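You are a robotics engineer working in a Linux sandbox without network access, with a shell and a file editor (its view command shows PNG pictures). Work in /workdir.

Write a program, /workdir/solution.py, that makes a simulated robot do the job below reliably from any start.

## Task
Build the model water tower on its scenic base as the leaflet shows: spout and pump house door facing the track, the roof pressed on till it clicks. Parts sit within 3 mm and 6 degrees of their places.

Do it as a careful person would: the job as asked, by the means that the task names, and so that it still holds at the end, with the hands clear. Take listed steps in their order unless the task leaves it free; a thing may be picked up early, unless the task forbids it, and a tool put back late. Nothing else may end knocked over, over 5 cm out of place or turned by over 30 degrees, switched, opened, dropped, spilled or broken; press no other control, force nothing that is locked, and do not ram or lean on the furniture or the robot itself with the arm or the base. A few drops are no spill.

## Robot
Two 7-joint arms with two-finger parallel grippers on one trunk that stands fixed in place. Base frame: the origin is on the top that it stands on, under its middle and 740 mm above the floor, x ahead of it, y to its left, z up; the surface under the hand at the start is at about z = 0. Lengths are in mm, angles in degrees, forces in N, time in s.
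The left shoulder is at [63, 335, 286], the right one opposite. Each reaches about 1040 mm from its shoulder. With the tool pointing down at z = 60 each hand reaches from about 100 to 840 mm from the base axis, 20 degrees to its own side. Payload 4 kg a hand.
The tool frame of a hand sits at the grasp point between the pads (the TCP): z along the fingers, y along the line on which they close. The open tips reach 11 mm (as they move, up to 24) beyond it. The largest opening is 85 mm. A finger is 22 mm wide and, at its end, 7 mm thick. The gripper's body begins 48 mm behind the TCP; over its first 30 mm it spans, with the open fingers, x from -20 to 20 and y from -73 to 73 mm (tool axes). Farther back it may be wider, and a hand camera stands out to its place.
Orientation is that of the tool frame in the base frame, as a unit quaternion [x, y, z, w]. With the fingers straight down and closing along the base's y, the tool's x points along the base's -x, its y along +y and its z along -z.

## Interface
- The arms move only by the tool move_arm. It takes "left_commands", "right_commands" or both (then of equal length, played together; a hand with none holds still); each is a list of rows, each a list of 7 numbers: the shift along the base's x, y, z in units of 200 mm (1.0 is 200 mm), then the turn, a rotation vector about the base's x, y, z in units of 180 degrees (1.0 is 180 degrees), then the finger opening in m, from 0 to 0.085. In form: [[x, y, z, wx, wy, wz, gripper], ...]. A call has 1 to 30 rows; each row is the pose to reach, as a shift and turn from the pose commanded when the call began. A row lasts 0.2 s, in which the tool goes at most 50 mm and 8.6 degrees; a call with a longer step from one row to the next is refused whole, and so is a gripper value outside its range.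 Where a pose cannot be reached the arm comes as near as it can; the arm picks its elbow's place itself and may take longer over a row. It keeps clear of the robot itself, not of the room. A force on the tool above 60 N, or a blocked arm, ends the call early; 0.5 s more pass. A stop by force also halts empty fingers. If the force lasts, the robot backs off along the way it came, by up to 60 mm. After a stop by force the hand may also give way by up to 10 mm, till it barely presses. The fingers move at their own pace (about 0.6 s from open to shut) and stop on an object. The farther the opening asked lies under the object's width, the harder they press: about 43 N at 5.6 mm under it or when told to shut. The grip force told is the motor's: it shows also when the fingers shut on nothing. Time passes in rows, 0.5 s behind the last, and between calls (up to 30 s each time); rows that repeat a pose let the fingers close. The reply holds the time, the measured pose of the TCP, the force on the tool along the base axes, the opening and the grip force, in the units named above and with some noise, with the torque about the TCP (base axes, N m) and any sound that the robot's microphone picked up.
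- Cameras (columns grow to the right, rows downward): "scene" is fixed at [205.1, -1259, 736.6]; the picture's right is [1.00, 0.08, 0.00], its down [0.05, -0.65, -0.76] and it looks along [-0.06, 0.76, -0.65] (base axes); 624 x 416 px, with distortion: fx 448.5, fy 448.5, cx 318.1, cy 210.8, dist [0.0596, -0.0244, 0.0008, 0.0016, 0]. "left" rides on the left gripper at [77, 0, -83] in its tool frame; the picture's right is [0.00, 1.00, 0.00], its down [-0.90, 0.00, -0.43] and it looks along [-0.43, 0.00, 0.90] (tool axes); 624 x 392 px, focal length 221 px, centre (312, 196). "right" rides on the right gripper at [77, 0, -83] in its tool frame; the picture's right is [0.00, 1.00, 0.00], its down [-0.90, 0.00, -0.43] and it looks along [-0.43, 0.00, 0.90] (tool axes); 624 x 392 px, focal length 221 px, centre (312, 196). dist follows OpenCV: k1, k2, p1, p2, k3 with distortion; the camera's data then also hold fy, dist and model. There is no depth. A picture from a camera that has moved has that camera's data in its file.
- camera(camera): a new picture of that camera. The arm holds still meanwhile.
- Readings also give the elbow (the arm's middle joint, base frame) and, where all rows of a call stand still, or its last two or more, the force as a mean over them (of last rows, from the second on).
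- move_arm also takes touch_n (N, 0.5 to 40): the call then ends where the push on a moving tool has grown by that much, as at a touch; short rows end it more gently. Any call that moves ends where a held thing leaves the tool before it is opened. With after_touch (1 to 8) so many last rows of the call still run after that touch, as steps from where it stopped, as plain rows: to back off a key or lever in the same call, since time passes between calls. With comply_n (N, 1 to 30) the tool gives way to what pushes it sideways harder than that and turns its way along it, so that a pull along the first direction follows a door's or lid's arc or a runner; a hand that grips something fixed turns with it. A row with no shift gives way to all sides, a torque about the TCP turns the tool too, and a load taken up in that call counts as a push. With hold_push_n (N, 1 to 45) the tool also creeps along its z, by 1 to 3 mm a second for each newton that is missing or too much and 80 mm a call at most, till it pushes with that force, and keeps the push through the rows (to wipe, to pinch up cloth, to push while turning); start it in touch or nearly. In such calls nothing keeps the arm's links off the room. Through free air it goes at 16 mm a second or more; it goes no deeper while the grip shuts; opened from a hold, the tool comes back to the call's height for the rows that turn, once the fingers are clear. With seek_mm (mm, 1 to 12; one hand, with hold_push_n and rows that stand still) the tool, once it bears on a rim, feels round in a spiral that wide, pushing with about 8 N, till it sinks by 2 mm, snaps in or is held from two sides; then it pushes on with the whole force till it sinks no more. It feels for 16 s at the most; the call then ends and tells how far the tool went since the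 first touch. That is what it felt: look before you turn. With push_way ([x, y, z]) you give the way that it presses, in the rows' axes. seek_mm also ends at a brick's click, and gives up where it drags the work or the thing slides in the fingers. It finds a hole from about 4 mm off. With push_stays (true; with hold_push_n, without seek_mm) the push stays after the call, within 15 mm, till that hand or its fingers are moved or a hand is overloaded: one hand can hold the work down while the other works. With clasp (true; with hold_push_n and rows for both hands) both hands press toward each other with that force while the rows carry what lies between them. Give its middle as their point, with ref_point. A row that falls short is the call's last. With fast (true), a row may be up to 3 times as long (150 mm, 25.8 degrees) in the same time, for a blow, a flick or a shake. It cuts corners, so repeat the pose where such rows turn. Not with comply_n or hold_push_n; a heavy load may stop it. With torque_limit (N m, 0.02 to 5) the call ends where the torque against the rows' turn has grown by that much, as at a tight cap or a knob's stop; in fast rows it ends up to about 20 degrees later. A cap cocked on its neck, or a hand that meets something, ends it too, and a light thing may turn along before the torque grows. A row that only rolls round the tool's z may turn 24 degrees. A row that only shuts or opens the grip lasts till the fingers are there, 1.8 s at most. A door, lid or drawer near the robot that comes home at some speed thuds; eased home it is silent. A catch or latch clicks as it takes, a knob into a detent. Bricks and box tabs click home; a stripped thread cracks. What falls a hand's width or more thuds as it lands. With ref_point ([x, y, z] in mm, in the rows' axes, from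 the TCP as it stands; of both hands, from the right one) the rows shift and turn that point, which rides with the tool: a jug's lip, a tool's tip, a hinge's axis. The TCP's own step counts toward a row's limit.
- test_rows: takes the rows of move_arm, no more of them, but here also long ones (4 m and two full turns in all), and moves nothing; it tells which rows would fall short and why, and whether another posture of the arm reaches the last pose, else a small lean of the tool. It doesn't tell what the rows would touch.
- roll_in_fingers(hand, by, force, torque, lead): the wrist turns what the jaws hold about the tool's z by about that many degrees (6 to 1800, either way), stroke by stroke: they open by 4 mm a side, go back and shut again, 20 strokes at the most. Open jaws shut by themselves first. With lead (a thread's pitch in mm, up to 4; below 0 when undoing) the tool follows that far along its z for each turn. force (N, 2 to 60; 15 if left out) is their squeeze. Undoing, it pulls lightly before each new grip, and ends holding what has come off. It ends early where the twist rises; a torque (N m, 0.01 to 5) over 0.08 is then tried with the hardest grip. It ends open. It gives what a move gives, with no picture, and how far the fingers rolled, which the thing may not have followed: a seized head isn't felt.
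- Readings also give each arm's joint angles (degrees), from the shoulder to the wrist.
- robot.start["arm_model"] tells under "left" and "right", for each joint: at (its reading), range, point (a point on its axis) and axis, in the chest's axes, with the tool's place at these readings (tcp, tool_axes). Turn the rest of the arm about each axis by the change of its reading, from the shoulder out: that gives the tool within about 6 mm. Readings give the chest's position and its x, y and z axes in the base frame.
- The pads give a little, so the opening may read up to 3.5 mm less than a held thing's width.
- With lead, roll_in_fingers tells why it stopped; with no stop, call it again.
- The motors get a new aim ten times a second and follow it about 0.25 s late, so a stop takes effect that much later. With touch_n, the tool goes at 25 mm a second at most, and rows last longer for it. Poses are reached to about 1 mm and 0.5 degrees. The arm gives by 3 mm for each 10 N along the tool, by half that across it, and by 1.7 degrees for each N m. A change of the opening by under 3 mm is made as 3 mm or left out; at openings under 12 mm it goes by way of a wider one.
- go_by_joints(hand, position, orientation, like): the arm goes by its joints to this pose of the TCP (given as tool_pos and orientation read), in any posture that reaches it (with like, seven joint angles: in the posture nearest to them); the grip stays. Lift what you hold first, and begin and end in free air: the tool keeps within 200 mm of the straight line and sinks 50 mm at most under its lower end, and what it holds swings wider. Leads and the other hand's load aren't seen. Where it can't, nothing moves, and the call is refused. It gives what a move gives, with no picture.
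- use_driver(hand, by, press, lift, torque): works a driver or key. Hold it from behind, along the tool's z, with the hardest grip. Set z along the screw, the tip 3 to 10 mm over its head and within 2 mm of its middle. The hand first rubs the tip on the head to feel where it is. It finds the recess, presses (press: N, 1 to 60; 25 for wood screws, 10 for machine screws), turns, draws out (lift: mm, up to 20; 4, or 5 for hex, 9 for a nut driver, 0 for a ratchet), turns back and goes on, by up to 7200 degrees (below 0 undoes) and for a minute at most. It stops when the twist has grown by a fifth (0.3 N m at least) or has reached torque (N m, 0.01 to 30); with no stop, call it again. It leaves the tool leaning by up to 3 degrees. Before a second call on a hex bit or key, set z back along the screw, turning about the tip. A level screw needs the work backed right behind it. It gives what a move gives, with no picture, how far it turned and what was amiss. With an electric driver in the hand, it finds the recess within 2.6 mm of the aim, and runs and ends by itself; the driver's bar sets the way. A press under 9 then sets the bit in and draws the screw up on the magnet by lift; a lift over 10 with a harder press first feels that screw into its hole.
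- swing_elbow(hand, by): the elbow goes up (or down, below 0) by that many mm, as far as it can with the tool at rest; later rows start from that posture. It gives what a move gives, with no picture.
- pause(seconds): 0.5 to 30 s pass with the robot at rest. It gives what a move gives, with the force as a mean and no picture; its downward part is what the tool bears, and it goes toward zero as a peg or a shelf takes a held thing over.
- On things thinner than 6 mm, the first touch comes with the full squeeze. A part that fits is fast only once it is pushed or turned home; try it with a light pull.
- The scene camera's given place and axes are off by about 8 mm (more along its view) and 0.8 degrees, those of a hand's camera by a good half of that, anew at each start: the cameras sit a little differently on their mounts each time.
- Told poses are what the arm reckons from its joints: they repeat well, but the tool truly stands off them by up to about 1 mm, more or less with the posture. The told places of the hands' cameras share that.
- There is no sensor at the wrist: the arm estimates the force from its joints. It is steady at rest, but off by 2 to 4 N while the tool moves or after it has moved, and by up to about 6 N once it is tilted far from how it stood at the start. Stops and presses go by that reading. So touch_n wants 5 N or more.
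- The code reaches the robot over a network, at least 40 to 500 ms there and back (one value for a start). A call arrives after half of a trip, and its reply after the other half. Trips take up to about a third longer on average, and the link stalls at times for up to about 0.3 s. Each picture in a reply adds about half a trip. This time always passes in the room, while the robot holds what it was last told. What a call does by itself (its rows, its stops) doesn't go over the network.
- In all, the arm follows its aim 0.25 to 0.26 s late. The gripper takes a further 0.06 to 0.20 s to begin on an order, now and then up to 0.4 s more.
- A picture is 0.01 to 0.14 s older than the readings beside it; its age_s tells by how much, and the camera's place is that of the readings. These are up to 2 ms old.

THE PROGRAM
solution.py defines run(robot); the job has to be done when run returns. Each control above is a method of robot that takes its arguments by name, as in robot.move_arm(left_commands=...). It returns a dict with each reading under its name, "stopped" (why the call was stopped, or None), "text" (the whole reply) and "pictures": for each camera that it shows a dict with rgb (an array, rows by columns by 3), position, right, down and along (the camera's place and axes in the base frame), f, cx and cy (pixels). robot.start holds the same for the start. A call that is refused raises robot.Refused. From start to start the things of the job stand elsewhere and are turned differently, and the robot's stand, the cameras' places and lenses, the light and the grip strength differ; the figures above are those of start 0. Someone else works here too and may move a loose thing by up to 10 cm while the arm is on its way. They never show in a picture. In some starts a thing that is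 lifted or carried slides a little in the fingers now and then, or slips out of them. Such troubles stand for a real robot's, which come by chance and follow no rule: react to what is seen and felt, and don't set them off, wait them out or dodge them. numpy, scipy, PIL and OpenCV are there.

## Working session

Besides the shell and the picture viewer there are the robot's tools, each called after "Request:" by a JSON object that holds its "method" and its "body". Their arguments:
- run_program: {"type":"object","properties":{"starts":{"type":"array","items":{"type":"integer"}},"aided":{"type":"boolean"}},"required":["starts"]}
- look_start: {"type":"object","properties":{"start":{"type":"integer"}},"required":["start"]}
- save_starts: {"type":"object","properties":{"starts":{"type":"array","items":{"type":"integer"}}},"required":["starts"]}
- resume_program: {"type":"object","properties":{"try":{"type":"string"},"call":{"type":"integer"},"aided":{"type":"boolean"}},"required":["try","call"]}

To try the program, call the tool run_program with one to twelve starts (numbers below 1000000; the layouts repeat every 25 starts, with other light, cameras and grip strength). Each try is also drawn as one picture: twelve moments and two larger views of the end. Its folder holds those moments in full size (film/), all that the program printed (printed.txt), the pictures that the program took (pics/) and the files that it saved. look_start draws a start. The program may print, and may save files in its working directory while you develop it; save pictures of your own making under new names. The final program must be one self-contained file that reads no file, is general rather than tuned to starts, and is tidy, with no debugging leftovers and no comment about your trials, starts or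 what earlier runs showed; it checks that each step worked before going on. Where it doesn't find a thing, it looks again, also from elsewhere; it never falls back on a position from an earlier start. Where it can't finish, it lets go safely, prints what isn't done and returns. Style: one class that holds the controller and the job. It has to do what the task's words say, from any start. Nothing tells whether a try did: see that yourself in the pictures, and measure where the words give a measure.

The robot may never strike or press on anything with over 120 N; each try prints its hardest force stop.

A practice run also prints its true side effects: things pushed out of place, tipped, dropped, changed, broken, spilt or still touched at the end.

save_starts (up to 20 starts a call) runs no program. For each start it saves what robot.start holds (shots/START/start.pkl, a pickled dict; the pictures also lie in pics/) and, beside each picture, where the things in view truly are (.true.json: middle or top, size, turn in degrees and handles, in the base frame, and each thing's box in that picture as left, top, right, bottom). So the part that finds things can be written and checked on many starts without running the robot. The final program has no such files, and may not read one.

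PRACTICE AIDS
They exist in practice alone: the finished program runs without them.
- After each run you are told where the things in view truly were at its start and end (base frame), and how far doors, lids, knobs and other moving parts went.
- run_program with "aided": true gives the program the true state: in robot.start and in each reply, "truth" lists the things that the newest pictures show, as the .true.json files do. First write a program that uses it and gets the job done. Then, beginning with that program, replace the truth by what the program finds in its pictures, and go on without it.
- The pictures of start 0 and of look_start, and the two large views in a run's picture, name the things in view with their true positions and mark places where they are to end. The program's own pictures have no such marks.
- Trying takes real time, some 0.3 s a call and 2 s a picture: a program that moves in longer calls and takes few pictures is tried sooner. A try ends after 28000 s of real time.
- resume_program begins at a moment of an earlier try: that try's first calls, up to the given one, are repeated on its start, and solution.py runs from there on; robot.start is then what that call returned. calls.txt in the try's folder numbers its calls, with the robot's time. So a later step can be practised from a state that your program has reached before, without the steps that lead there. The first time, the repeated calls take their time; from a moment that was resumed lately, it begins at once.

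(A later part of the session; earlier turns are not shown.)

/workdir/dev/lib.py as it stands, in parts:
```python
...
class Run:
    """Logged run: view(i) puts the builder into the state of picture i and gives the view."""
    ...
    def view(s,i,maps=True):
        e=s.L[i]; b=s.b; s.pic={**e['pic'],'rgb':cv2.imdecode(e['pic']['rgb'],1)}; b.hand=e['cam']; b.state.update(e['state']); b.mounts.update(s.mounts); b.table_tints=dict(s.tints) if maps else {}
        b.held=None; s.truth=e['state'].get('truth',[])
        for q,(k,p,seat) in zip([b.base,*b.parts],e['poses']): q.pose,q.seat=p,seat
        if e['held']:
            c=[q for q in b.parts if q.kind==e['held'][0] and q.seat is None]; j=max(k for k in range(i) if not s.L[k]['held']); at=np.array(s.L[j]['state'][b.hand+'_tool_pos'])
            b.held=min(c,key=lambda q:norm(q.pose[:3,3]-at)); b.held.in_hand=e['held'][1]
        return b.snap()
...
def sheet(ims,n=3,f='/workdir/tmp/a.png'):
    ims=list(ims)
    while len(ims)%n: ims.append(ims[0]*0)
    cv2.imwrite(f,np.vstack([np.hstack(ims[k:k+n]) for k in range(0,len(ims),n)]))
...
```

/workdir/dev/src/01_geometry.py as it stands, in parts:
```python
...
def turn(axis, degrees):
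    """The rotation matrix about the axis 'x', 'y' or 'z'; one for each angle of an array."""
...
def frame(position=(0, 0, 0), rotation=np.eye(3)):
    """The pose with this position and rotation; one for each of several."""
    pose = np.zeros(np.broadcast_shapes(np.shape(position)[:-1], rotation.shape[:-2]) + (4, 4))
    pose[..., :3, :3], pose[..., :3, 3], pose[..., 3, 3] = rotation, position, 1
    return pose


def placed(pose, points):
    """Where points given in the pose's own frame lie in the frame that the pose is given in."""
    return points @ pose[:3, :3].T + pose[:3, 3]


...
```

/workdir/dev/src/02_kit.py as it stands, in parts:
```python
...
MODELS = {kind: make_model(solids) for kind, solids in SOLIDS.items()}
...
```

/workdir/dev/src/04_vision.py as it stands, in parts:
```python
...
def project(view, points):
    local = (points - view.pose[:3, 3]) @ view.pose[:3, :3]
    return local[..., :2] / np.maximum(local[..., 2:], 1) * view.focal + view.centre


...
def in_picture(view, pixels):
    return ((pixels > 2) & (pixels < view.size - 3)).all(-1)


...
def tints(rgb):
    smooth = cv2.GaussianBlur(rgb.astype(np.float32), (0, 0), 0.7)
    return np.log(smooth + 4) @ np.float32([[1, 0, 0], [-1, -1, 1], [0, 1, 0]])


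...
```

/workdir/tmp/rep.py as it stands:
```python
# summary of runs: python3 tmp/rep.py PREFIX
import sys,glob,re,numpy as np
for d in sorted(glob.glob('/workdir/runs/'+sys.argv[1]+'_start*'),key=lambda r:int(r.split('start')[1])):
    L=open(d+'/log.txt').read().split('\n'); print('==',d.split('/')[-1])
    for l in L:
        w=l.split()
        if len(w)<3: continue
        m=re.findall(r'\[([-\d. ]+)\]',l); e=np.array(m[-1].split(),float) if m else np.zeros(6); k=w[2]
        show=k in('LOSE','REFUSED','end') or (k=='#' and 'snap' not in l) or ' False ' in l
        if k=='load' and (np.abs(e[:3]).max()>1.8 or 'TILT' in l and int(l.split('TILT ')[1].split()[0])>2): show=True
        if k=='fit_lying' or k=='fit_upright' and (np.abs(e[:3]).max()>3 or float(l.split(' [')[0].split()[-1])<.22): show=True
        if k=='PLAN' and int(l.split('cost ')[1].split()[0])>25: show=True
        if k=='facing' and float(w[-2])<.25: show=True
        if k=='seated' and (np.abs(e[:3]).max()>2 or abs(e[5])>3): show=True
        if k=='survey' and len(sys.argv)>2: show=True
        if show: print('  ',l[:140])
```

Request:
{"method": "run_program", "body": {"starts": [21,44,61,29,32,10,30,43,24,12,14,15], "aided": true}}

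```text
start 21: the program ran to its end; ended at 951 s after 492 calls; force stops 0; side effects: none; picture: runs/024_start21/film.png
truly, at the start (base frame, mm): scenic base middle [247.0, 431.0, 11.0], turned -60.0 degrees; timber bent middle [477.0, 429.0, 34.0], turned -154.0 degrees; timber bent middle [533.0, 439.0, 34.0], turned -107.0 degrees; pipe housing middle [288.0, 654.0, 31.0], turned 95.0 degrees; tower ladder middle [216.0, 282.0, 59.0], turned -162.0 degrees; pump house middle [317.0, 238.0, 26.0], turned -85.0 degrees; tank platform middle [395.0, 524.0, 8.0], turned -166.0 degrees; water tank middle [237.0, 179.0, 25.0], turned -43.0 degrees; water spout middle [195.0, 243.0, 25.0], turned 30.0 degrees; tank roof middle [422.0, 373.0, 16.0], turned 75.0 degrees; white spacer middle [501.0, 660.0, 19.0], turned -135.0 degrees; thumb nut middle [468.0, 624.0, 7.0], turned 45.0 degrees; white spacer middle [535.0, 694.0, 19.0], turned -135.0 degrees; water tower leaflet middle [528.0, 151.0, 133.0], turned -139.0 degrees; white spacer middle [569.0, 728.0, 19.0], turned -135.0 degrees; track curve middle [611.0, 537.0, 20.0], turned -135.0 degrees
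truly, at the end (base frame, mm): scenic base middle [247.0, 431.0, 11.0], turned -60.0 degrees; timber bent middle [240.0, 479.0, 48.0], turned -60.0 degrees; timber bent middle [264.0, 439.0, 48.0], turned -60.0 degrees; pipe housing middle [252.0, 459.0, 45.0], turned -150.0 degrees; tower ladder middle [226.0, 501.0, 73.0], turned -60.0 degrees; pump house middle [296.0, 391.0, 40.0], turned -60.0 degrees; tank platform middle [242.0, 453.0, 83.0], turned -59.0 degrees; water tank middle [252.0, 458.0, 109.0], turned 20.0 degrees; water spout middle [211.0, 434.0, 109.0], turned -58.0 degrees; tank roof middle [252.0, 458.0, 144.0], turned -21.0 degrees
Setback: the pipe housing slipped out of the fingers.
Setback: the pipe housing had fallen and has been set down anew.
The water tower is built.

start 44: the program ran to its end; ended at 1355 s after 573 calls; force stops 0; side effects: none; picture: runs/024_start44/film.png
truly, at the start (base frame, mm): scenic base middle [316.0, 333.0, 11.0], turned 124.0 degrees; timber bent middle [399.0, 503.0, 34.0], turned -149.0 degrees; timber bent middle [488.0, 407.0, 34.0], turned -106.0 degrees; pipe housing middle [478.0, 498.0, 31.0], turned -122.0 degrees; tower ladder middle [140.0, 256.0, 59.0], turned -110.0 degrees; pump house middle [227.0, 452.0, 26.0], turned 179.0 degrees; tank platform middle [225.0, 582.0, 8.0], turned -173.0 degrees; water spout middle [286.0, 519.0, 25.0], turned 122.0 degrees; tank roof middle [120.0, 112.0, 16.0], turned -166.0 degrees; white spacer middle [501.0, 660.0, 19.0], turned -135.0 degrees; thumb nut middle [468.0, 624.0, 7.0], turned 45.0 degrees; water tower leaflet middle [517.0, 167.0, 133.0], turned -123.0 degrees; white spacer middle [535.0, 694.0, 19.0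], turned -135.0 degrees; white spacer middle [569.0, 728.0, 19.0], turned -135.0 degrees; white spacer middle [603.0, 762.0, 19.0], turned -135.0 degrees; track curve middle [611.0, 537.0, 20.0], turned -135.0 degrees
truly, at the end (base frame, mm): scenic base middle [316.0, 333.0, 11.0], turned 124.0 degrees; timber bent middle [326.0, 286.0, 48.0], turned 124.0 degrees; timber bent middle [301.0, 324.0, 48.0], turned -56.0 degrees; pipe housing middle [313.0, 305.0, 45.0], turned 124.0 degrees; tower ladder middle [341.0, 264.0, 73.0], turned -56.0 degrees; pump house middle [112.0, 188.0, 26.0], turned -90.0 degrees; tank platform middle [323.0, 311.0, 83.0], turned 124.0 degrees; water tank middle [314.0, 305.0, 109.0], turned -173.0 degrees; water spout middle [353.0, 332.0, 109.0], turned 124.0 degrees; tank roof middle [314.0, 305.0, 144.0], turned -147.0 degrees; water tower leaflet middle [517.0, 167.0, 133.0], turned -123.0 degrees
Setback: the pipe housing slipped out of the fingers.
Setback: the ladder slipped out of the fingers.
Setback: the pump house slipped out of the fingers.
Setback: the pump house had fallen and has been set down anew.
Setback: the pump house had fallen and has been set down anew.
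 1798, in run
    try: job(b,R,int(abs(robot.start["left_tool_pos"][0]*10))) if "job" in globals() else b.build()
                                                                                          ~~~~~~~^^
  File "solution.py", line 1724, in build
    self.work()
    ~~~~~~~~~^^
  File "solution.py", line 1707, in work
    self.do_step(*steps[0])
    ~~~~~~~~~~~~^^^^^^^^^^^
  File "solution.py", line 1678, in do_step
    self.pick(plan)
    ~~~~~~~~~^^^^^^
  File "solution.py", line 1551, in pick
    self.set_opening(plan.width + SPARE[0])
    ~~~~~~~~~~~~~~~~^^^^^^^^^^^^^^^^^^^^^^^
  File "solution.py", line 1039, in set_opening
    self.play([np.zeros(6)])
    ~~~~~~~~~^^^^^^^^^^^^^^^
  File "solution.py", line 1018, in play
    return not self.call('move_arm', **{f'{self.hand}_commands': rows}, **options)['stopped']
               ~~~~~~~~~^^^^^^^^^^^^^^^^^^^^^^^^^^^^^^^^^^^^^^^^^^^^^^^^^^^^^^^^^^
  File "solution.py", line 991, in call
    reply = getattr(self.robot, control)(**arguments)
  File "solution.py", line 1750, in f
    if time.time()-s.t0>LIMIT: raise KeyError('out of time')
                               ^^^^^^^^^^^^^^^^^^^^^^^^^^^^^
KeyError: 'out of time'

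start 61: the program ran to its end; ended at 756 s after 383 calls; force stops 0; side effects: none; picture: runs/024_start61/film.png
truly, at the start (base frame, mm): scenic base middle [242.0, -500.0, 11.0], turned -90.0 degrees; timber bent middle [262.0, -355.0, 34.0], turned -87.0 degrees; timber bent middle [176.0, -369.0, 34.0], turned -84.0 degrees; pipe housing middle [124.0, -441.0, 31.0], turned -5.0 degrees; tower ladder middle [307.0, -624.0, 59.0], turned -92.0 degrees; pump house middle [75.0, -537.0, 26.0], turned -94.0 degrees; tank platform middle [352.0, -483.0, 8.0], turned 4.0 degrees; water tank middle [111.0, -626.0, 25.0], turned 28.0 degrees; water spout middle [272.0, -719.0, 25.0], turned -129.0 degrees; tank roof middle [375.0, -607.0, 16.0], turned 71.0 degrees; helix leaflet middle [619.0, 165.0, 133.0], turned -90.0 degrees; track curve middle [352.0, -61.0, 20.0], turned -90.0 degrees; track curve middle [352.0, -125.0, 20.0], turned -90.0 degrees; track curve middle [352.0, -189.0, 20.0], turned -90.0 degrees
truly, at the end (base frame, mm): scenic base middle [242.0, -500.0, 11.0], turned -90.0 degrees; timber bent middle [259.0, -454.0, 48.0], turned -90.0 degrees; timber bent middle [260.0, -501.0, 48.0], turned -90.0 degrees; pipe housing middle [260.0, -478.0, 45.0], turned 0.0 degrees; tower ladder middle [259.0, -428.0, 73.0], turned 90.0 degrees; pump house middle [264.0, -558.0, 40.0], turned -90.0 degrees; tank platform middle [248.0, -478.0, 83.0], turned -90.0 degrees; water tank middle [259.0, -478.0, 109.0], turned 79.0 degrees; water spout middle [212.0, -478.0, 109.0], turned -90.0 degrees; tank roof middle [259.0, -478.0, 144.0], turned -74.0 degrees
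Setback: the ladder slipped out of the fingers.
The water tower is built.

start 29: the program ran to its end; ended at 1158 s after 507 calls; force stops 0; side effects: none; picture: runs/024_start29/film.png
truly, at the start (base frame, mm): scenic base middle [304.0, 373.0, 11.0], turned -134.0 degrees; timber bent middle [478.0, 420.0, 34.0], turned -166.0 degrees; timber bent middle [474.0, 353.0, 34.0], turned -136.0 degrees; pipe housing middle [365.0, 607.0, 31.0], turned -158.0 degrees; tower ladder middle [214.0, 193.0, 59.0], turned -156.0 degrees; pump house middle [66.0, 235.0, 26.0], turned -70.0 degrees; tank platform middle [365.0, 522.0, 8.0], turned 50.0 degrees; water tank middle [-42.0, 366.0, 25.0], turned 75.0 degrees; water spout middle [359.0, 234.0, 25.0], turned -90.0 degrees; tank roof middle [168.0, 438.0, 16.0], turned 115.0 degrees; water tower leaflet middle [487.0, 143.0, 133.0], turned -139.0 degrees; thumb nut middle [468.0, 624.0, 7.0], turned 45.0 degrees; white spacer middle [501.0, 660.0, 19.0], turned -135.0 degrees
truly, at the end (base frame, mm): scenic base middle [304.0, 373.0, 11.0], turned -134.0 degrees; timber bent middle [317.0, 360.0, 48.0], turned -134.0 degrees; timber bent middle [348.0, 393.0, 48.0], turned 46.0 degrees; pipe housing middle [332.0, 376.0, 45.0], turned 136.0 degrees; tower ladder middle [367.0, 413.0, 73.0], turned -133.0 degrees; pump house middle [280.0, 316.0, 40.0], turned -134.0 degrees; tank platform middle [325.0, 384.0, 83.0], turned -134.0 degrees; water tank middle [333.0, 377.0, 109.0], turned -144.0 degrees; water spout middle [299.0, 409.0, 109.0], turned -133.0 degrees; tank roof middle [333.0, 377.0, 144.0], turned -13.0 degrees
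Setback: the pump house does not go into its seat.
The water tower is built.

start 32: the program ran to its end; ended at 782 s after 403 calls; force stops 0; side effects: none; picture: runs/024_start32/film.png
truly, at the start (base frame, mm): scenic base middle [316.0, 447.0, 11.0], turned 143.0 degrees; timber bent middle [413.0, 548.0, 34.0], turned -150.0 degrees; timber bent middle [383.0, 525.0, 34.0], turned -142.0 degrees; pipe housing middle [231.0, 601.0, 31.0], turned 74.0 degrees; pump house middle [292.0, 288.0, 26.0], turned 162.0 degrees; tank platform middle [456.0, 342.0, 8.0], turned -76.0 degrees; water tank middle [213.0, 66.0, 25.0], turned -63.0 degrees; water spout middle [191.0, 514.0, 25.0], turned 103.0 degrees; tank roof middle [121.0, 227.0, 16.0], turned 98.0 degrees; white spacer middle [501.0, 660.0, 19.0], turned -135.0 degrees; thumb nut middle [468.0, 624.0, 7.0], turned 45.0 degrees; water tower leaflet middle [542.0, 177.0, 133.0], turned -132.0 degrees; white spacer middle [535.0, 694.0, 19.0], turned -135.0 degrees; white spacer middle [569.0, 728.0, 19.0], turned -135.0 degrees; track curve middle [611.0, 537.0, 20.0], turned -135.0 degrees; white spacer middle [603.0, 762.0, 19.0], turned -135.0 degrees
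truly, at the end (base frame, mm): scenic base middle [316.0, 447.0, 11.0], turned 143.0 degrees; timber bent middle [305.0, 433.0, 48.0], turned 144.0 degrees; timber bent middle [341.0, 405.0, 48.0], turned 143.0 degrees; pipe housing middle [323.0, 419.0, 45.0], turned -128.0 degrees; tower ladder middle [363.0, 389.0, 73.0], turned -35.0 degrees; pump house middle [257.0, 464.0, 40.0], turned 143.0 degrees; tank platform middle [330.0, 428.0, 83.0], turned 143.0 degrees; water tank middle [324.0, 419.0, 109.0], turned -154.0 degrees; water spout middle [353.0, 457.0, 109.0], turned 143.0 degrees; tank roof middle [324.0, 419.0, 144.0], turned 81.0 degrees
Setback: the pump house is no longer where it was.
The water tower is built.

start 10: the program ran to its end; ended at 723 s after 392 calls; force stops 0; side effects: none; picture: runs/024_start10/film.png
truly, at the start (base frame, mm): scenic base middle [294.0, 564.0, 11.0], turned -154.0 degrees; timber bent middle [509.0, 370.0, 34.0], turned -141.0 degrees; timber bent middle [468.0, 521.0, 34.0], turned -120.0 degrees; pipe housing middle [452.0, 433.0, 31.0], turned -168.0 degrees; tower ladder middle [131.0, 298.0, 59.0], turned -169.0 degrees; pump house middle [152.0, 211.0, 26.0], turned -141.0 degrees; tank platform middle [330.0, 351.0, 8.0], turned 114.0 degrees; water tank middle [226.0, 284.0, 25.0], turned -69.0 degrees; water spout middle [199.0, 85.0, 25.0], turned 112.0 degrees; tank roof middle [57.0, 160.0, 16.0], turned 99.0 degrees; thumb nut middle [468.0, 624.0, 7.0], turned 45.0 degrees; white spacer middle [501.0, 660.0, 19.0], turned -135.0 degrees; white spacer middle [535.0, 694.0, 19.0], turned -135.0 degrees; white spacer middle [569.0, 728.0, 19.0], turned -135.0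 degrees; track curve middle [611.0, 537.0, 20.0], turned -135.0 degrees; water tower leaflet middle [525.0, 156.0, 133.0], turned -138.0 degrees
truly, at the end (base frame, mm): scenic base middle [294.0, 564.0, 11.0], turned -154.0 degrees; timber bent middle [301.0, 547.0, 48.0], turned 26.0 degrees; timber bent middle [343.0, 568.0, 48.0], turned 26.0 degrees; pipe housing middle [322.0, 558.0, 45.0], turned -63.0 degrees; tower ladder middle [367.0, 580.0, 73.0], turned -152.0 degrees; pump house middle [252.0, 519.0, 40.0], turned -154.0 degrees; tank platform middle [317.0, 568.0, 83.0], turned -154.0 degrees; water tank middle [322.0, 557.0, 109.0], turned -125.0 degrees; water spout middle [301.0, 600.0, 109.0], turned -154.0 degrees; tank roof middle [322.0, 557.0, 144.0], turned 57.0 degrees
The water tower is built.

start 30: the program ran to its end; ended at 704 s after 373 calls; force stops 0; side effects: none; picture: runs/024_start30/film.png
truly, at the start (base frame, mm): scenic base middle [198.0, 519.0, 11.0], turned 43.0 degrees; timber bent middle [427.0, 405.0, 34.0], turned -123.0 degrees; timber bent middle [483.0, 416.0, 34.0], turned -115.0 degrees; pipe housing middle [285.0, 345.0, 31.0], turned -80.0 degrees; tower ladder middle [223.0, 315.0, 59.0], turned -148.0 degrees; pump house middle [103.0, 241.0, 26.0], turned 47.0 degrees; tank platform middle [362.0, 486.0, 8.0], turned 68.0 degrees; water tank middle [314.0, 261.0, 25.0], turned -147.0 degrees; water spout middle [301.0, 417.0, 25.0], turned -165.0 degrees; tank roof middle [364.0, 324.0, 16.0], turned 129.0 degrees; thumb nut middle [468.0, 624.0, 7.0], turned 45.0 degrees; water tower leaflet middle [445.0, 165.0, 133.0], turned -137.0 degrees; white spacer middle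 [501.0, 660.0, 19.0], turned -135.0 degrees; track curve middle [611.0, 537.0, 20.0], turned -135.0 degrees; white spacer middle [535.0, 694.0, 19.0], turned -135.0 degrees; track curve middle [656.0, 582.0, 20.0], turned -135.0 degrees
truly, at the end (base frame, mm): scenic base middle [198.0, 519.0, 11.0], turned 43.0 degrees; timber bent middle [152.0, 502.0, 48.0], turned -137.0 degrees; timber bent middle [186.0, 533.0, 48.0], turned -137.0 degrees; pipe housing middle [169.0, 518.0, 45.0], turned -47.0 degrees; tower ladder middle [132.0, 484.0, 73.0], turned -136.0 degrees; pump house middle [225.0, 574.0, 40.0], turned 43.0 degrees; tank platform middle [177.0, 510.0, 83.0], turned 43.0 degrees; water tank middle [169.0, 518.0, 109.0], turned -45.0 degrees; water spout middle [201.0, 484.0, 109.0], turned 43.0 degrees; tank roof middle [169.0, 518.0, 144.0], turned -49.0 degrees
The water tower is built.

start 43: the program ran to its end; ended at 1132 s after 524 calls; force stops 0; side effects: none; picture: runs/024_start43/film.png
truly, at the start (base frame, mm): scenic base middle [332.0, -417.0, 11.0], turned -99.0 degrees; timber bent middle [328.0, -246.0, 34.0], turned -81.0 degrees; timber bent middle [324.0, -192.0, 34.0], turned -60.0 degrees; pipe housing middle [384.0, -253.0, 31.0], turned 44.0 degrees; tower ladder middle [182.0, -603.0, 59.0], turned -114.0 degrees; pump house middle [203.0, -449.0, 26.0], turned -134.0 degrees; tank platform middle [106.0, -115.0, 8.0], turned -171.0 degrees; water tank middle [375.0, -580.0, 25.0], turned 37.0 degrees; water spout middle [186.0, -544.0, 25.0], turned -143.0 degrees; tank roof middle [230.0, -240.0, 16.0], turned 66.0 degrees; track curve middle [352.0, -25.0, 20.0], turned -90.0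 degrees; track curve middle [352.0, 39.0, 20.0], turned -90.0 degrees; track curve middle [352.0, -89.0, 20.0], turned -90.0 degrees; water tower leaflet middle [563.0, -481.0, 133.0], turned -94.0 degrees; white spacer middle [187.0, -31.0, 19.0], turned -90.0 degrees; white spacer middle [187.0, 17.0, 19.0], turned -90.0 degrees
truly, at the end (base frame, mm): scenic base middle [332.0, -417.0, 11.0], turned -98.0 degrees; timber bent middle [350.0, -420.0, 48.0], turned -98.0 degrees; timber bent middle [357.0, -375.0, 48.0], turned -99.0 degrees; pipe housing middle [353.0, -398.0, 45.0], turned 81.0 degrees; tower ladder middle [361.0, -348.0, 73.0], turned 82.0 degrees; pump house middle [345.0, -477.0, 40.0], turned -98.0 degrees; tank platform middle [342.0, -396.0, 83.0], turned -99.0 degrees; water tank middle [353.0, -397.0, 109.0], turned -123.0 degrees; water spout middle [307.0, -390.0, 109.0], turned -99.0 degrees; tank roof middle [353.0, -397.0, 144.0], turned 80.0 degrees
Setback: the tank slipped out of the fingers.
Setback: the tank had fallen and has been set down anew.
Setback: the ladder slipped out of the fingers.
The water tower is built.

start 24: the program ran to its end; ended at 279 s after 109 calls; force stops 0; side effects: none; picture: runs/024_start24/film.png
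truly, at the start (base frame, mm): scenic base middle [229.0, -447.0, 11.0], turned -87.0 degrees; timber bent middle [382.0, -287.0, 34.0], turned -70.0 degrees; timber bent middle [348.0, -240.0, 34.0], turned -107.0 degrees; pipe housing middle [403.0, -365.0, 31.0], turned -99.0 degrees; tower ladder middle [146.0, -615.0, 59.0], turned -110.0 degrees; pump house middle [60.0, -452.0, 26.0], turned -69.0 degrees; tank platform middle [197.0, -268.0, 8.0], turned 53.0 degrees; water tank middle [313.0, -607.0, 25.0], turned 164.0 degrees; water spout middle [337.0, -417.0, 25.0], turned -50.0 degrees; tank roof middle [171.0, -675.0, 16.0], turned -168.0 degrees; track curve middle [352.0, -25.0, 20.0], turned -90.0 degrees; track curve middle [352.0, 39.0, 20.0], turned -90.0 degrees; track curve middle [352.0, -89.0, 20.0], turned -90.0 degrees; helix leaflet middle [619.0, 265.0, 133.0], turned -90.0 degrees
truly, at the end (base frame, mm): scenic base middle [229.0, -447.0, 11.0], turned -87.0 degrees; timber bent middle [382.0, -287.0, 34.0], turned -70.0 degrees; timber bent middle [348.0, -240.0, 34.0], turned -107.0 degrees; pipe housing middle [403.0, -365.0, 31.0], turned -99.0 degrees; tower ladder middle [146.0, -615.0, 59.0], turned -110.0 degrees; pump house middle [60.0, -452.0, 26.0], turned -69.0 degrees; tank platform middle [197.0, -268.0, 8.0], turned 53.0 degrees; water tank middle [313.0, -607.0, 25.0], turned 164.0 degrees; water spout middle [337.0, -417.0, 25.0], turned -50.0 degrees; tank roof middle [171.0, -675.0, 16.0], turned -168.0 degrees
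Stopped, as the pipe housing is nowhere to be seen. Not in place: bent, bent, pipe housing, platform, tank, roof, spout, ladder, pump house.

start 12: the program ran to its end; ended at 684 s after 360 calls; force stops 0; side effects: none; picture: runs/024_start12/film.png
truly, at the start (base frame, mm): scenic base middle [240.0, -510.0, 11.0], turned -90.0 degrees; timber bent middle [250.0, -369.0, 34.0], turned -113.0 degrees; timber bent middle [355.0, -417.0, 34.0], turned -61.0 degrees; pipe housing middle [125.0, -383.0, 31.0], turned 120.0 degrees; tower ladder middle [229.0, -632.0, 59.0], turned -67.0 degrees; pump house middle [87.0, -779.0, 26.0], turned 99.0 degrees; tank platform middle [70.0, -556.0, 8.0], turned 117.0 degrees; water tank middle [355.0, -598.0, 25.0], turned 96.0 degrees; water spout middle [344.0, -534.0, 25.0], turned 64.0 degrees; tank roof middle [92.0, -661.0, 16.0], turned -33.0 degrees; helix leaflet middle [619.0, 165.0, 133.0], turned -90.0 degrees; track curve middle [352.0, -61.0, 20.0], turned -90.0 degrees; track curve middle [352.0, -125.0, 20.0], turned -90.0 degrees; track curve middle [352.0, -189.0, 20.0], turned -90.0 degrees
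truly, at the end (base frame, mm): scenic base middle [240.0, -510.0, 11.0], turned -90.0 degrees; timber bent middle [258.0, -511.0, 48.0], turned 90.0 degrees; timber bent middle [258.0, -465.0, 48.0], turned -90.0 degrees; pipe housing middle [258.0, -488.0, 45.0], turned 91.0 degrees; tower ladder middle [258.0, -438.0, 73.0], turned 91.0 degrees; pump house middle [262.0, -568.0, 40.0], turned -90.0 degrees; tank platform middle [247.0, -488.0, 83.0], turned -90.0 degrees; water tank middle [258.0, -488.0, 109.0], turned -45.0 degrees; water spout middle [211.0, -488.0, 109.0], turned -89.0 degrees; tank roof middle [258.0, -488.0, 144.0], turned -33.0 degrees
The water tower is built.

start 14: the program ran to its end; ended at 943 s after 417 calls; force stops 0; side effects: none; picture: runs/024_start14/film.png
truly, at the start (base frame, mm): scenic base middle [243.0, -57.0, 11.0], turned -83.0 degrees; timber bent middle [364.0, 13.0, 34.0], turned -51.0 degrees; timber bent middle [355.0, 78.0, 34.0], turned -97.0 degrees; pipe housing middle [138.0, 244.0, 31.0], turned -141.0 degrees; tower ladder middle [226.0, -213.0, 59.0], turned -68.0 degrees; pump house middle [124.0, -183.0, 26.0], turned -36.0 degrees; tank platform middle [106.0, -48.0, 8.0], turned 13.0 degrees; water tank middle [368.0, -136.0, 25.0], turned 69.0 degrees; water spout middle [243.0, -345.0, 25.0], turned 60.0 degrees; tank roof middle [170.0, -305.0, 16.0], turned -59.0 degrees; water tower leaflet middle [531.0, -22.0, 133.0], turned -86.0 degrees; track curve middle [352.0, 311.0, 20.0], turned -90.0 degrees; thumb nut middle [189.0, 272.0, 7.0], turned 90.0 degrees; track curve middle [352.0, 375.0, 20.0], turned -90.0 degrees; white spacer middle [187.0, 321.0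, 19.0], turned -90.0 degrees
truly, at the end (base frame, mm): scenic base middle [243.0, -57.0, 11.0], turned -83.0 degrees; timber bent middle [261.0, -56.0, 48.0], turned 97.0 degrees; timber bent middle [255.0, -10.0, 48.0], turned 97.0 degrees; pipe housing middle [258.0, -33.0, 45.0], turned -172.0 degrees; tower ladder middle [251.0, 17.0, 73.0], turned 98.0 degrees; pump house middle [272.0, -112.0, 40.0], turned -83.0 degrees; tank platform middle [248.0, -34.0, 83.0], turned -83.0 degrees; water tank middle [259.0, -33.0, 109.0], turned 65.0 degrees; water spout middle [212.0, -39.0, 109.0], turned -83.0 degrees; tank roof middle [259.0, -33.0, 144.0], turned -123.0 degrees
Setback: the pump house is no longer where it was.
The water tower is built.

start 15: the program ran to its end; ended at 711 s after 357 calls; force stops 0; side effects: none; picture: runs/024_start15/film.png
truly, at the start (base frame, mm): scenic base middle [221.0, 448.0, 11.0], turned 119.0 degrees; timber bent middle [433.0, 532.0, 34.0], turned -148.0 degrees; timber bent middle [438.0, 582.0, 34.0], turned -127.0 degrees; pipe housing middle [470.0, 466.0, 31.0], turned -16.0 degrees; tower ladder middle [148.0, 301.0, 59.0], turned -112.0 degrees; pump house middle [91.0, 521.0, 26.0], turned 48.0 degrees; tank platform middle [420.0, 363.0, 8.0], turned 114.0 degrees; water tank middle [194.0, 261.0, 25.0], turned 41.0 degrees; water spout middle [313.0, 571.0, 25.0], turned 93.0 degrees; tank roof middle [185.0, 133.0, 16.0], turned 127.0 degrees; thumb nut middle [468.0, 624.0, 7.0], turned 45.0 degrees; white spacer middle [501.0, 660.0, 19.0], turned -135.0 degrees; white spacer middle [535.0, 694.0, 19.0], turned -135.0 degrees; white spacer middle [569.0, 728.0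, 19.0], turned -135.0 degrees; track curve middle [611.0, 537.0, 20.0], turned -135.0 degrees; white spacer middle [603.0, 762.0, 19.0], turned -135.0 degrees
truly, at the end (base frame, mm): scenic base middle [221.0, 448.0, 11.0], turned 119.0 degrees; timber bent middle [204.0, 440.0, 48.0], turned 119.0 degrees; timber bent middle [227.0, 400.0, 48.0], turned 119.0 degrees; pipe housing middle [216.0, 420.0, 45.0], turned 29.0 degrees; tower ladder middle [240.0, 376.0, 73.0], turned -61.0 degrees; pump house middle [174.0, 488.0, 40.0], turned 119.0 degrees; tank platform middle [225.0, 426.0, 83.0], turned 119.0 degrees; water tank middle [215.0, 421.0, 109.0], turned 100.0 degrees; water spout middle [257.0, 444.0, 109.0], turned 119.0 degrees; tank roof middle [215.0, 421.0, 144.0], turned -78.0 degrees
The water tower is built.
```

```bash
cd /workdir && python3 tmp/rep.py 024 | cut -c1-150
```

```text
== 024_start10
   76 p24 facing spout -0.81 2
   81 p26 fit_upright ladder 0.38 [127. 296.2 59.] up [-0. -0. 1.] [-4. -1.8 -0. -0. -0. 41.9]
   136 p40 home bent False [0.5 0.7 5. -0.1 0.1 0.1] F [-0.9 -2.4 10.6]
   164 p47 load pipe housing 0.66 [-1.5 -0.5 -1.9 -0.1 -0.2 -0.6] TILT 1 grip 18.0 21.9
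   166 p48 load pipe housing 0.66 [-0.6 -0.8 -2. -0. -0.2 -0.5] TILT 1 grip 18.0 21.7
   168 p49 load pipe housing 0.57 [-1.3 0. -2.1 0. -0.3 -0.6] TILT 1 grip 18.0 21.8
   299 p83 PLAN ladder left 3.6 cost 26 [-0. -16.6 120.7] slants [30, 30] to [366.7 580.1 13.8]
   344 p95 # move_arm touch  F [0.3 0.1 0.6]
   392 p107 end cpu 114 t 723.3 real 805
== 024_start12
   70 p24 fit_upright ladder 0.08 [486.5 -548.9 59.] up [-0. -0. 1.] [257.5 83.1 0. 0. 0. 86.9]
   255 p74 seated roof True 0.77 [0.3 -0.6 0.7 -0.5 0.5 -0.6] true [-0. 0.4 -0.3 -0.1 -0.1 3.1]
   355 p102 seated roof True 0.64 [0.2 -1. 0.1 0.7 1.6 -0.3] true [0.3 0.5 -0.1 -0. -0. 3.1]
   360 p102 end cpu 90 t 684.3 real 699
== 024_start14
   128 p40 PLAN pipe housing left 18 cost 26 [-8.5 0. 71.7] slants [30, 30] to [257.6 -32.2 14.1]
   278 p78 seated roof True 0.7 [1.2 -0.2 1.2 0.1 -0.5 0.2] true [-1.2 0.9 -0.2 0.1 -0.2 -4.7]
   351 p96 LOSE pump house is no longer where it was [-19.6 -94.3 -0. -0. 0. 3.]
   367 p103 fit_lying pump house 0.29 [143.9 -89.9 26.] up [-0. 0. 1.] [-0.1 -0.9 0. 0. -0. -0.6]
   378 p107 seated roof True 0.67 [0.9 0.2 0.8 0.1 -0.1 0.2] true [-1.2 -0.4 -0.1 0.1 -0.1 -4.8]
   413 p119 seated roof True 0.69 [1.1 0.2 0.9 0.1 -0.1 -0.3] true [-1.7 -0.2 -0.2 0.2 -0.2 -4.8]
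   417 p119 end cpu 211 t 943.1 real 1039
== 024_start15
   215 p66 seated tank True 0.71 [-0. 1. 0. -0. -0.5 -1.] true [-0.6 -1.1 -0.3 0.1 0.1 4.2]
   301 p88 # move_arm touch  F [2.4 1. -0.8]
   301 p88 home ladder False [0.7 -0.4 5.1 0. 0.1 0.1] F [-0.3 -0.6 -1.3]
   351 p103 seated tank True 0.59 [0.1 0.8 0.4 -0.4 -2.1 0.2] true [0. -0.8 -0.3 0.1 0.1 4.1]
   357 p103 end cpu 92 t 710.4 real 717
== 024_start21
   67 p22 fit_upright spout 0.04 [539.9 427.5 25.] up [0. -0. 1.] [353.1 183.7 0. -0. -0. -71.2]
   67 p22 facing spout -0.16 2
   72 p24 fit_upright spout 0.15 [193.6 245.6 25.] up [-0. -0. 1.] [-3.8 0.3 0. -0. -0. 27.6]
   72 p24 facing spout 0.18 2
   78 p26 fit_upright spout 0.2 [195.5 243.8 25.] up [-0. 0. 1.] [0.6 0.9 -0. 0. 0. -0.9]
   85 p28 fit_upright spout 0.19 [195.9 243.5 25.] up [-0. -0. 1.] [1. 0.6 -0. -0. 0. -1.1]
   90 p30 fit_upright spout 0.07 [486.3 419.4 25.] up [-0. 0. 1.] [287.8 169.7 -0. 0. 0. 65.7]
   90 p30 facing spout 0.02 2
   95 p32 fit_upright ladder 0.21 [217.1 286.9 59.] up [-0. -0. 1.] [1.1 4.9 -0. -0. -0. 54.5]
   146 p47 load bent 0.52 [1.3 2.3 0.3 0.2 -0.9 -1.6] grip 51.6 19.4
   170 p53 # move_arm stopped in row 20 (left hand): the held thing left the tool; the commanded pose is now the measured one thud F [-1.6 0. -
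   170 p53 LOSE pipe housing slipped out of the fingers [10.8 -5.1 78.8 -16.8] TILT 17
   186 p60 fit_lying pipe housing 0.31 [301. 573. 9.2] up [-0. -1. 0.] [0. 2. 0.2 -0.2] TILT 90
   194 p64 PLAN pipe housing left 18 cost 39 [19.7 0. 60.5] slants [10, 80] to [296. 608. 0.]
   216 p68 # move_arm touch  F [0.5 1.4 1.7]
   219 p68 LOSE pipe housing had fallen and has been set down anew [-1. -1. 0. 0. 0. 0.]
   234 p75 fit_lying pipe housing 0.4 [296.9 609.9 31.] up [0. -0. 1.] [-0.1 0.9 0. -0. -0. -0.6]
   285 p91 load platform 0.62 [0.6 2. 0.8 0.1 -0.1 -0.3] grip 58.0 19.9
   293 p93 # move_arm touch  F [-0.2 1.1 0.7]
   293 p93 home platform False [0.7 1.2 4.8 -0.3 0. 0.3] F [-1.5 1. -0.1]
   335 p104 seated tank True 0.71 [1. 0.7 0.5 0.1 -0.2 0.7] true [-0.4 0.5 0. 0.3 0.1 -6.1]
   352 p108 load roof 0.61 [0.6 1.1 2.3 0. -0.1 6.3] grip 12.8 19.0
   354 p109 load roof 0.61 [-0.1 0.9 2.3 -0. -0.1 6.1] grip 12.8 19.4
   372 p112 seated roof True 0.71 [0.4 -0.6 1.6 -0.4 -0.1 0.1] true [-0.2 2.2 0.1 0.1 -0.1 5.4]
   388 p116 load spout 0.65 [2. 1.4 0.8 0.3 0.1 0.2] grip 20.0 20.8
   390 p116 # move_arm touch  F [-0.5 -1. 1.1]
   409 p120 load spout 0.61 [1.3 2.1 1. 0.4 -0.6 -1.5] TILT 1 grip 20.0 20.9
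   450 p132 seated ladder True 0.65 [-0.4 -0.7 0. -0.3 0. 0.5] true [1. 2.6 -0. 0.1 -0.2 -0.3]
   464 p136 load pump house 0.63 [1.9 0.3 0.4 0.2 0.1 -0.4] grip 36.0 19.4
   466 p137 load pump house 0.59 [2.1 0.7 0.7 -0.2 -0.4 -0.5] grip 35.6 19.6
   478 p140 seated pump house True 0.62 [0.3 -0.1 0. 0.6 -1.5 -0.6] true [-0.1 2.1 -0.1 0.1 -0.2 -0.3]
   487 p144 seated tank True 0.62 [-0.2 -0.4 0. -0. 1. 2.3] true [-0.8 1.4 -0.3 0.3 0.1 -5.2]
   487 p144 seated roof True 0.63 [-0.6 -0.2 0.2 -1. -0.1 0.3] true [-0.9 1.4 -0.3 0.1 -0.2 5.8]
   492 p144 end cpu 164 t 950.9 real 1015
== 024_start24
   68 p21 fit_lying pipe housing 0.03 [169.3 -382.8 30.3] up [-0. -0.6 -0.8] [-246.4 -31.8 54.8 -45.8 138. 24.2]
   109 p34 end cpu 90 t 279.4 real 438
== 024_start29
   221 p64 seated tank True 0.71 [1.3 -0.2 0. -0.4 -0.3 0.6] true [-1. 1.3 0.1 -0.1 -0. -4.6]
   323 p92 # move_arm touch  F [0.6 -0.6 2.2]
   366 p102 load pump house 0.3 [0.5 1. 2.3 -0.2 0.1 -0.] TILT 5 grip 35.5 19.8
   368 p103 load pump house 0.23 [-0.2 1. 1.1 -8.8] TILT 9 grip 35.5 19.7
   370 p104 load pump house 0.25 [-0.3 0.4 1.9 -8.7] TILT 9 grip 35.5 19.6
   374 p104 home pump house False [-0.3 1.1 9.2 0.6 -0.3 0.2] F [-3. -1.9 12.3]
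   377 p105 load pump house 0.27 [-0.2 1. -2.1 -8.7] TILT 9 grip 35.5 20.0
   381 p105 home pump house False [-0.3 1.4 5. 0.3 -0.3 -0.] F [-2.5 -1.5 8.8]
   384 p106 load pump house 0.26 [-0.4 -0.2 -3. -9.] TILT 9 grip 35.5 19.5
   386 p106 home pump house False [0.4 1. 5. 0.4 -0.3 0.1] F [-3.3 -1. 7.2]
   389 p107 load pump house 0.27 [-0.2 0.5 -2.1 -8.7] TILT 9 grip 35.5 19.3
   392 p107 home pump house False [-1. 0. 3.9 -0.1 0.1 0.2] F [-2.4 -1.5 6.7]
   395 p108 load pump house 0.28 [-0.9 -0.2 -1.8 -8.5] TILT 9 grip 35.5 19.6
   399 p108 home pump house False [-0.4 -0.1 4.5 0.4 -0.5 -0.2] F [-2.1 -0.5 7.]
   402 p109 load pump house 0.29 [-0.3 -0.4 -1.7 -8.7] TILT 9 grip 35.5 19.5
   406 p109 home pump house False [-0.6 1. 4.4 0.4 0. -0.2] F [-1.9 -0.9 6.]
   409 p110 load pump house 0.29 [-0.2 0.4 -1.7 -8.6] TILT 9 grip 35.5 19.2
   412 p110 home pump house False [0.6 1. 4.6 0.3 0.1 -0.1] F [-1.6 -0.2 8.7]
   415 p111 load pump house 0.29 [-0.6 -0.5 -2.7 -8.5] TILT 9 grip 35.5 20.0
   419 p111 home pump house False [-0.1 0.2 3.7 -0.3 -0.1 -0.1] F [-2.2 -0.8 6.7]
   424 p112 load pump house 0.27 [1.1 -0.5 -2.4 -12.6] TILT 13 grip 35.2 18.6
   426 p112 # move_arm touch  F [1.3 -0.3 0.9]
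   439 p116 seated tank True 0.63 [1.4 -0.7 0.3 -0.1 0.9 -0.] true [-0.1 -0.2 0. -0.2 -0.1 -4.5]
   462 p122 home pump house False [-0.2 0.7 5.8 0.4 -0.5 -0.1] F [-0.4 -3.6 8.7]
   469 p123 home pump house False [-0.2 0.6 5.9 0.1 -0.1 0.2] F [-2.7 -4.4 10.2]
   476 p124 home pump house False [-0.8 0.1 6.4 -0. -0.1 0.2] F [-2.9 -4.9 11.3]
   503 p131 seated tank True 0.63 [1.5 -0.4 0.2 0.2 0.7 -0.3] true [-0. -0. 0.1 -0.2 -0.1 -4.5]
   507 p131 end cpu 194 t 1157.5 real 1167
== 024_start30
   327 p92 # move_arm touch  F [2.5 1.2 0.9]
   373 p104 end cpu 108 t 704.4 real 771
== 024_start32
   219 p64 seated tank True 0.72 [1.1 -0.5 0. -0.8 -0.1 -0.1] true [-1.3 0.4 -0.5 -0.1 -0.1 -3.4]
   324 p92 # move_arm touch  F [-0.2 -1.1 0.2]
   333 p94 LOSE pump house is no longer where it was [-65.7 17.7 -0. -0. -0. -0.4]
   350 p101 fit_lying pump house 0.36 [361.8 206.8 26.] up [-0. -0. 1.] [-0.2 -0.2 0. -0. -0. -0.5]
   358 p105 seated tank True 0.59 [0. 0.4 0.2 1.2 -1.4 -0.1] true [-1.2 -0.6 -0.3 -0.2 -0.2 -3.3]
   398 p117 seated tank True 0.63 [0.9 -0.3 0.6 -0.1 -1.1 0.4] true [-1.5 -0.3 -0.1 -0.1 -0.3 -3.3]
   398 p117 seated spout True 0.55 [1.5 0.2 0.1 -0.4 0.3 -0.1] true [-2.1 -0.8 -0.2 -0.2 0. -0.3]
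   403 p117 end cpu 161 t 782.4 real 941
== 024_start43
   199 p58 load platform 0.3 [0.3 -0. 6.7 -11.8] TILT 12 grip 58.0 18.0
   201 p58 # move_arm touch  F [0.7 -1.7 2.3]
   224 p62 load platform 0.67 [-2.1 -0.2 0.3 0.1 0. -0.1] grip 58.0 18.9
   232 p64 # move_arm touch  F [0. 1.1 -0.7]
   232 p64 home platform False [1.2 -0.6 6. 0. 0.1 0.1] F [-1.5 0.9 0.6]
   258 p70 # move_arm stopped in row 12 (right hand): the held thing left the tool; the commanded pose is now the measured one  F [-0.9 1.5 -3.
   258 p70 LOSE tank slipped out of the fingers [-30.2 19.6 78.8 -30.6] TILT 31
   273 p77 fit_lying tank 0.5 [393.9 -506.3 35.5] up [0.5 -0. 0.9] [-0.1 0.7 -0.5 -1.3] TILT 32
   298 p85 # move_arm touch  F [-0.5 1.8 0.2]
   301 p85 LOSE tank had fallen and has been set down anew [-1. 1. 0. 0. 0. -6.]
   317 p92 fit_lying tank 0.58 [344.3 -248.7 25.] up [-0. 0. 1.] [-0.7 0.3 0. 0. -0. -5.6]
   352 p104 seated tank True 0.75 [0.2 -0.4 0. -0.4 -0.3 -0.] true [-0.7 0.9 -0.2 0. -0.2 -4.4]
   426 p123 # move_arm stopped in row 4 (right hand): the held thing left the tool; the commanded pose is now the measured one  F [1.6 0.9 -1.6
   426 p123 LOSE ladder slipped out of the fingers [-5.8 21.7 57.3 -0.4 -0.1 9.1]
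   442 p130 fit_lying ladder 0.38 [178.2 -590.9 59.] up [0. 0. 1.] [0.2 0.1 0. 0. -0. -1.6]
   451 p134 seated tank True 0.66 [0.2 -0.3 0. 0.5 0.6 -0.2] true [-0.3 0.2 0. 0. -0.2 -5.5]
   473 p140 # move_arm touch  F [-1. 1.2 0.9]
   473 p140 home ladder False [0.1 -0.1 4.5 0.1 0. -0.1] F [1.3 0.6 -2.2]
   519 p155 seated tank True 0.65 [0.3 -0.2 0. 0.2 0.6 0.] true [-0.2 0.3 0. 0. -0.2 -5.5]
   524 p155 end cpu 196 t 1132.2 real 1117
== 024_start44
   141 p43 # move_arm stopped in row 10 (left hand): the held thing left the tool; the commanded pose is now the measured one  F [-1.4 0.8 -2.3
   141 p43 LOSE pipe housing slipped out of the fingers [-5.9 -7. 64.9 0. -0.1 9.3]
   156 p50 fit_lying pipe housing 0.44 [455.4 470.1 31.] up [-0. 0. 1.] [0.4 0.1 0. 0. 0. -0.1]
   338 p97 # move_arm stopped in row 22 (left hand): the held thing left the tool; the commanded pose is now the measured one  F [0.7 -0.5 -1.3
   338 p97 LOSE ladder slipped out of the fingers [16.4 16.1 44.3 -0. -0.3 4.]
   355 p104 fit_lying ladder 0.36 [313.8 235.5 73.7] up [0. -0. 1.] [-0.2 -0.5 0.7 0. 0. 1.]
   390 p116 PLAN pump house left 42 cost 35 [-0. -4.4 49.] slants [20, 20] to [172. 176. 0.]
   406 p120 # move_arm touch  F [-0.5 0.4 -0.6]
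   409 p120 PLAN pump house left 36 cost 27 [5.8 -0. 54.5] slants [50, 50] to [265.1 368.4 13.8]
   422 p123 # move_arm stopped in row 25 (left hand): the held thing left the tool; the commanded pose is now the measured one  F [-2.3 1.5 -3.
   422 p123 LOSE pump house slipped out of the fingers [-9.1 -1.4 122.8 -132.7] TILT 133
   441 p130 fit_lying pump house 0.31 [271.1 369.7 36.5] up [-0.3 0.6 -0.8] [0.1 -0.3 0.5 0.] TILT 141
   450 p134 PLAN pump house right 38 cost 69 [0. 20.6 3.4] slants [16, 53] to [198. 176. 15.9]
   493 p144 load pump house 0.69 [-0.3 -0.6 0.4 -0.3] TILT 87 grip 37.8 19.3
   495 p144 # move_arm touch  F [1.6 -1.8 1.7]
   498 p144 LOSE pump house had fallen and has been set down anew [-1. -1. -0.5 -0.5] TILT 87
   514 p151 fit_lying pump house 0.36 [173.1 176.2 17.5] up [0. 1. 0.1] [0.1 -0.8 -0.5 -0.4] TILT 87
   544 p159 LOSE pump house had fallen and has been set down anew [0. 0. 0. 0. 0. 0.]
   563 p166 fit_lying pump house 0.39 [112.4 187.9 26.] up [0. -0. 1.] [0.4 -0.1 0. -0. -0. 0.5]
   573 p170 PLAN pump house right 42 cost 39 [0. 0. 49.8] slants [0, 0] to [172. 176. 0.]
   574 p170 end cpu 497 t 1354.9 real 1518
== 024_start61
   147 p48 PLAN platform right 20 cost 39 [0. 0. 33.7] slants [0, 0] to [259.5 -477.7 76.]
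   209 p64 seated tank True 0.69 [0.1 0.4 0.1 -0.1 -0. 0.4] true [-0.2 -0.8 -0. -0.1 -0. -3.7]
   225 p68 load roof 0.59 [-0.2 0.7 2.2 -0.1 -0.1 -0.8] TILT 1 grip 12.8 28.7
   227 p69 load roof 0.6 [-0.3 0.4 2. 0.1 -0.1 -0.3] TILT 1 grip 12.8 29.2
   286 p83 # move_arm stopped in row 18 (right hand): the held thing left the tool; the commanded pose is now the measured one thud F [-0.8 -2.
   286 p83 LOSE ladder slipped out of the fingers [-0.9 22.6 109.4 -12.] TILT 12
   301 p90 fit_lying ladder 0.36 [343.6 -525.3 59.] up [0. -0. 1.] [-0.4 -0.3 0. 0. 0. 7.3]
   311 p94 seated tank True 0.6 [0.8 -0.2 0. -0.9 -0.8 0.1] true [0.4 0.6 -0.1 -0.1 -0. -3.9]
   353 p106 load pump house 0.45 [-0.2 0.6 0. -0.4 -0. 0.3] TILT 3 grip 35.6 18.5
   355 p107 load pump house 0.5 [-0.1 1.2 0.3 -0.4 -0.2 0.5] TILT 3 grip 35.6 18.3
   357 p108 load pump house 0.49 [-0.5 0.8 0.8 0. -0.4 0.2] TILT 4 grip 35.6 18.7
   378 p114 seated tank True 0.64 [0.5 -0.2 0. -0.4 -0.4 -0.1] true [-0.4 0.6 0. -0.1 -0.1 -3.7]
   383 p114 end cpu 168 t 756.3 real 942
```

```bash
cd /workdir && export OMP_NUM_THREADS=1 OPENBLAS_NUM_THREADS=1 && cut -c1-140 runs/024_start24/log.txt | head -30 && cat > tmp/h7.py <<'E'
exec(open('dev/lib.py').read())
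R=Run('024_start24'); ims=[]
P=frame((403,-365,0),turn('z',-99))
for i in (1,2,3,4,5,6,16,17,18):
    v=R.view(i); uv=project(v,placed(P,MODELS['pipe housing'].corners)); c=uv.mean(0).astype(int); t=tints(v.rgb)-R.tints[R.b.hand]
    print(i,c,t[c[1],c[0]].round(2).tolist() if in_picture(v,c) else '')
    im=cv2.resize(v.rgb[:,:,::-1].copy(),None,fx=.75,fy=.75); cv2.circle(im,tuple((c*.75).astype(int).tolist()),22,(255,0,255),1); ims.append(im)
print(R.tints); sheet(ims,3)
E
python3 tmp/h7.py
```

```text
27 p6 calib right [2.5 2.1 5. 0.5 0. -0.2] [-0.5 0.2 -0.3 -0. -0. 0.8]
33 p8 fit_upright platform 0.37 [197. -267. 7.5] up [-0. -0. 1.] [-0.1 0.9 0. -0. -0. 0.8]
38 p10 fit_upright bent 0.22 [348.2 -240.4 34.] up [-0. 0. 1.] [0.2 -0.4 0. -0. -0. 1.1]
43 p12 fit_upright bent 0.23 [382.5 -287.5 34.] up [0. 0. 1.] [0.5 -0.5 0. -0. 0. 0.4]
49 p14 fit_upright ladder 0.32 [143. -617. 59.] up [0. 0. 1.] [-3. -2. -0. -0. -0. -18.4]
49 p14 survey [] cpu 34 t 132.8
68 p21 fit_lying pipe housing 0.03 [169.3 -382.8 30.3] up [-0. -0.6 -0.8] [-246.4 -31.8 54.8 -45.8 138. 24.2]
109 p34 end cpu 90 t 279.4 real 438
1 [238 191] [0.14000000059604645, -0.3700000047683716, -0.6499999761581421]
2 [344 220] [0.11999999731779099, -0.3499999940395355, -0.05000000074505806]
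3 [262  65] [0.11999999731779099, -0.3199999928474426, -0.009999999776482582]
4 [401 120] [0.11999999731779099, -0.3499999940395355, 0.05000000074505806]
5 [344  89] [0.12999999523162842, -0.3700000047683716, -0.3199999928474426]
6 [389 149] [0.10999999940395355, -0.33000001311302185, 0.09000000357627869]
16 [261  65] [0.12999999523162842, -0.3499999940395355, -0.20999999344348907]
17 [395 100] [0.10999999940395355, -0.3199999928474426, -0.009999999776482582]
18 [ 443 -118] 
{'right': array([-0. , -0. ,  5.1], dtype=float32)}
```

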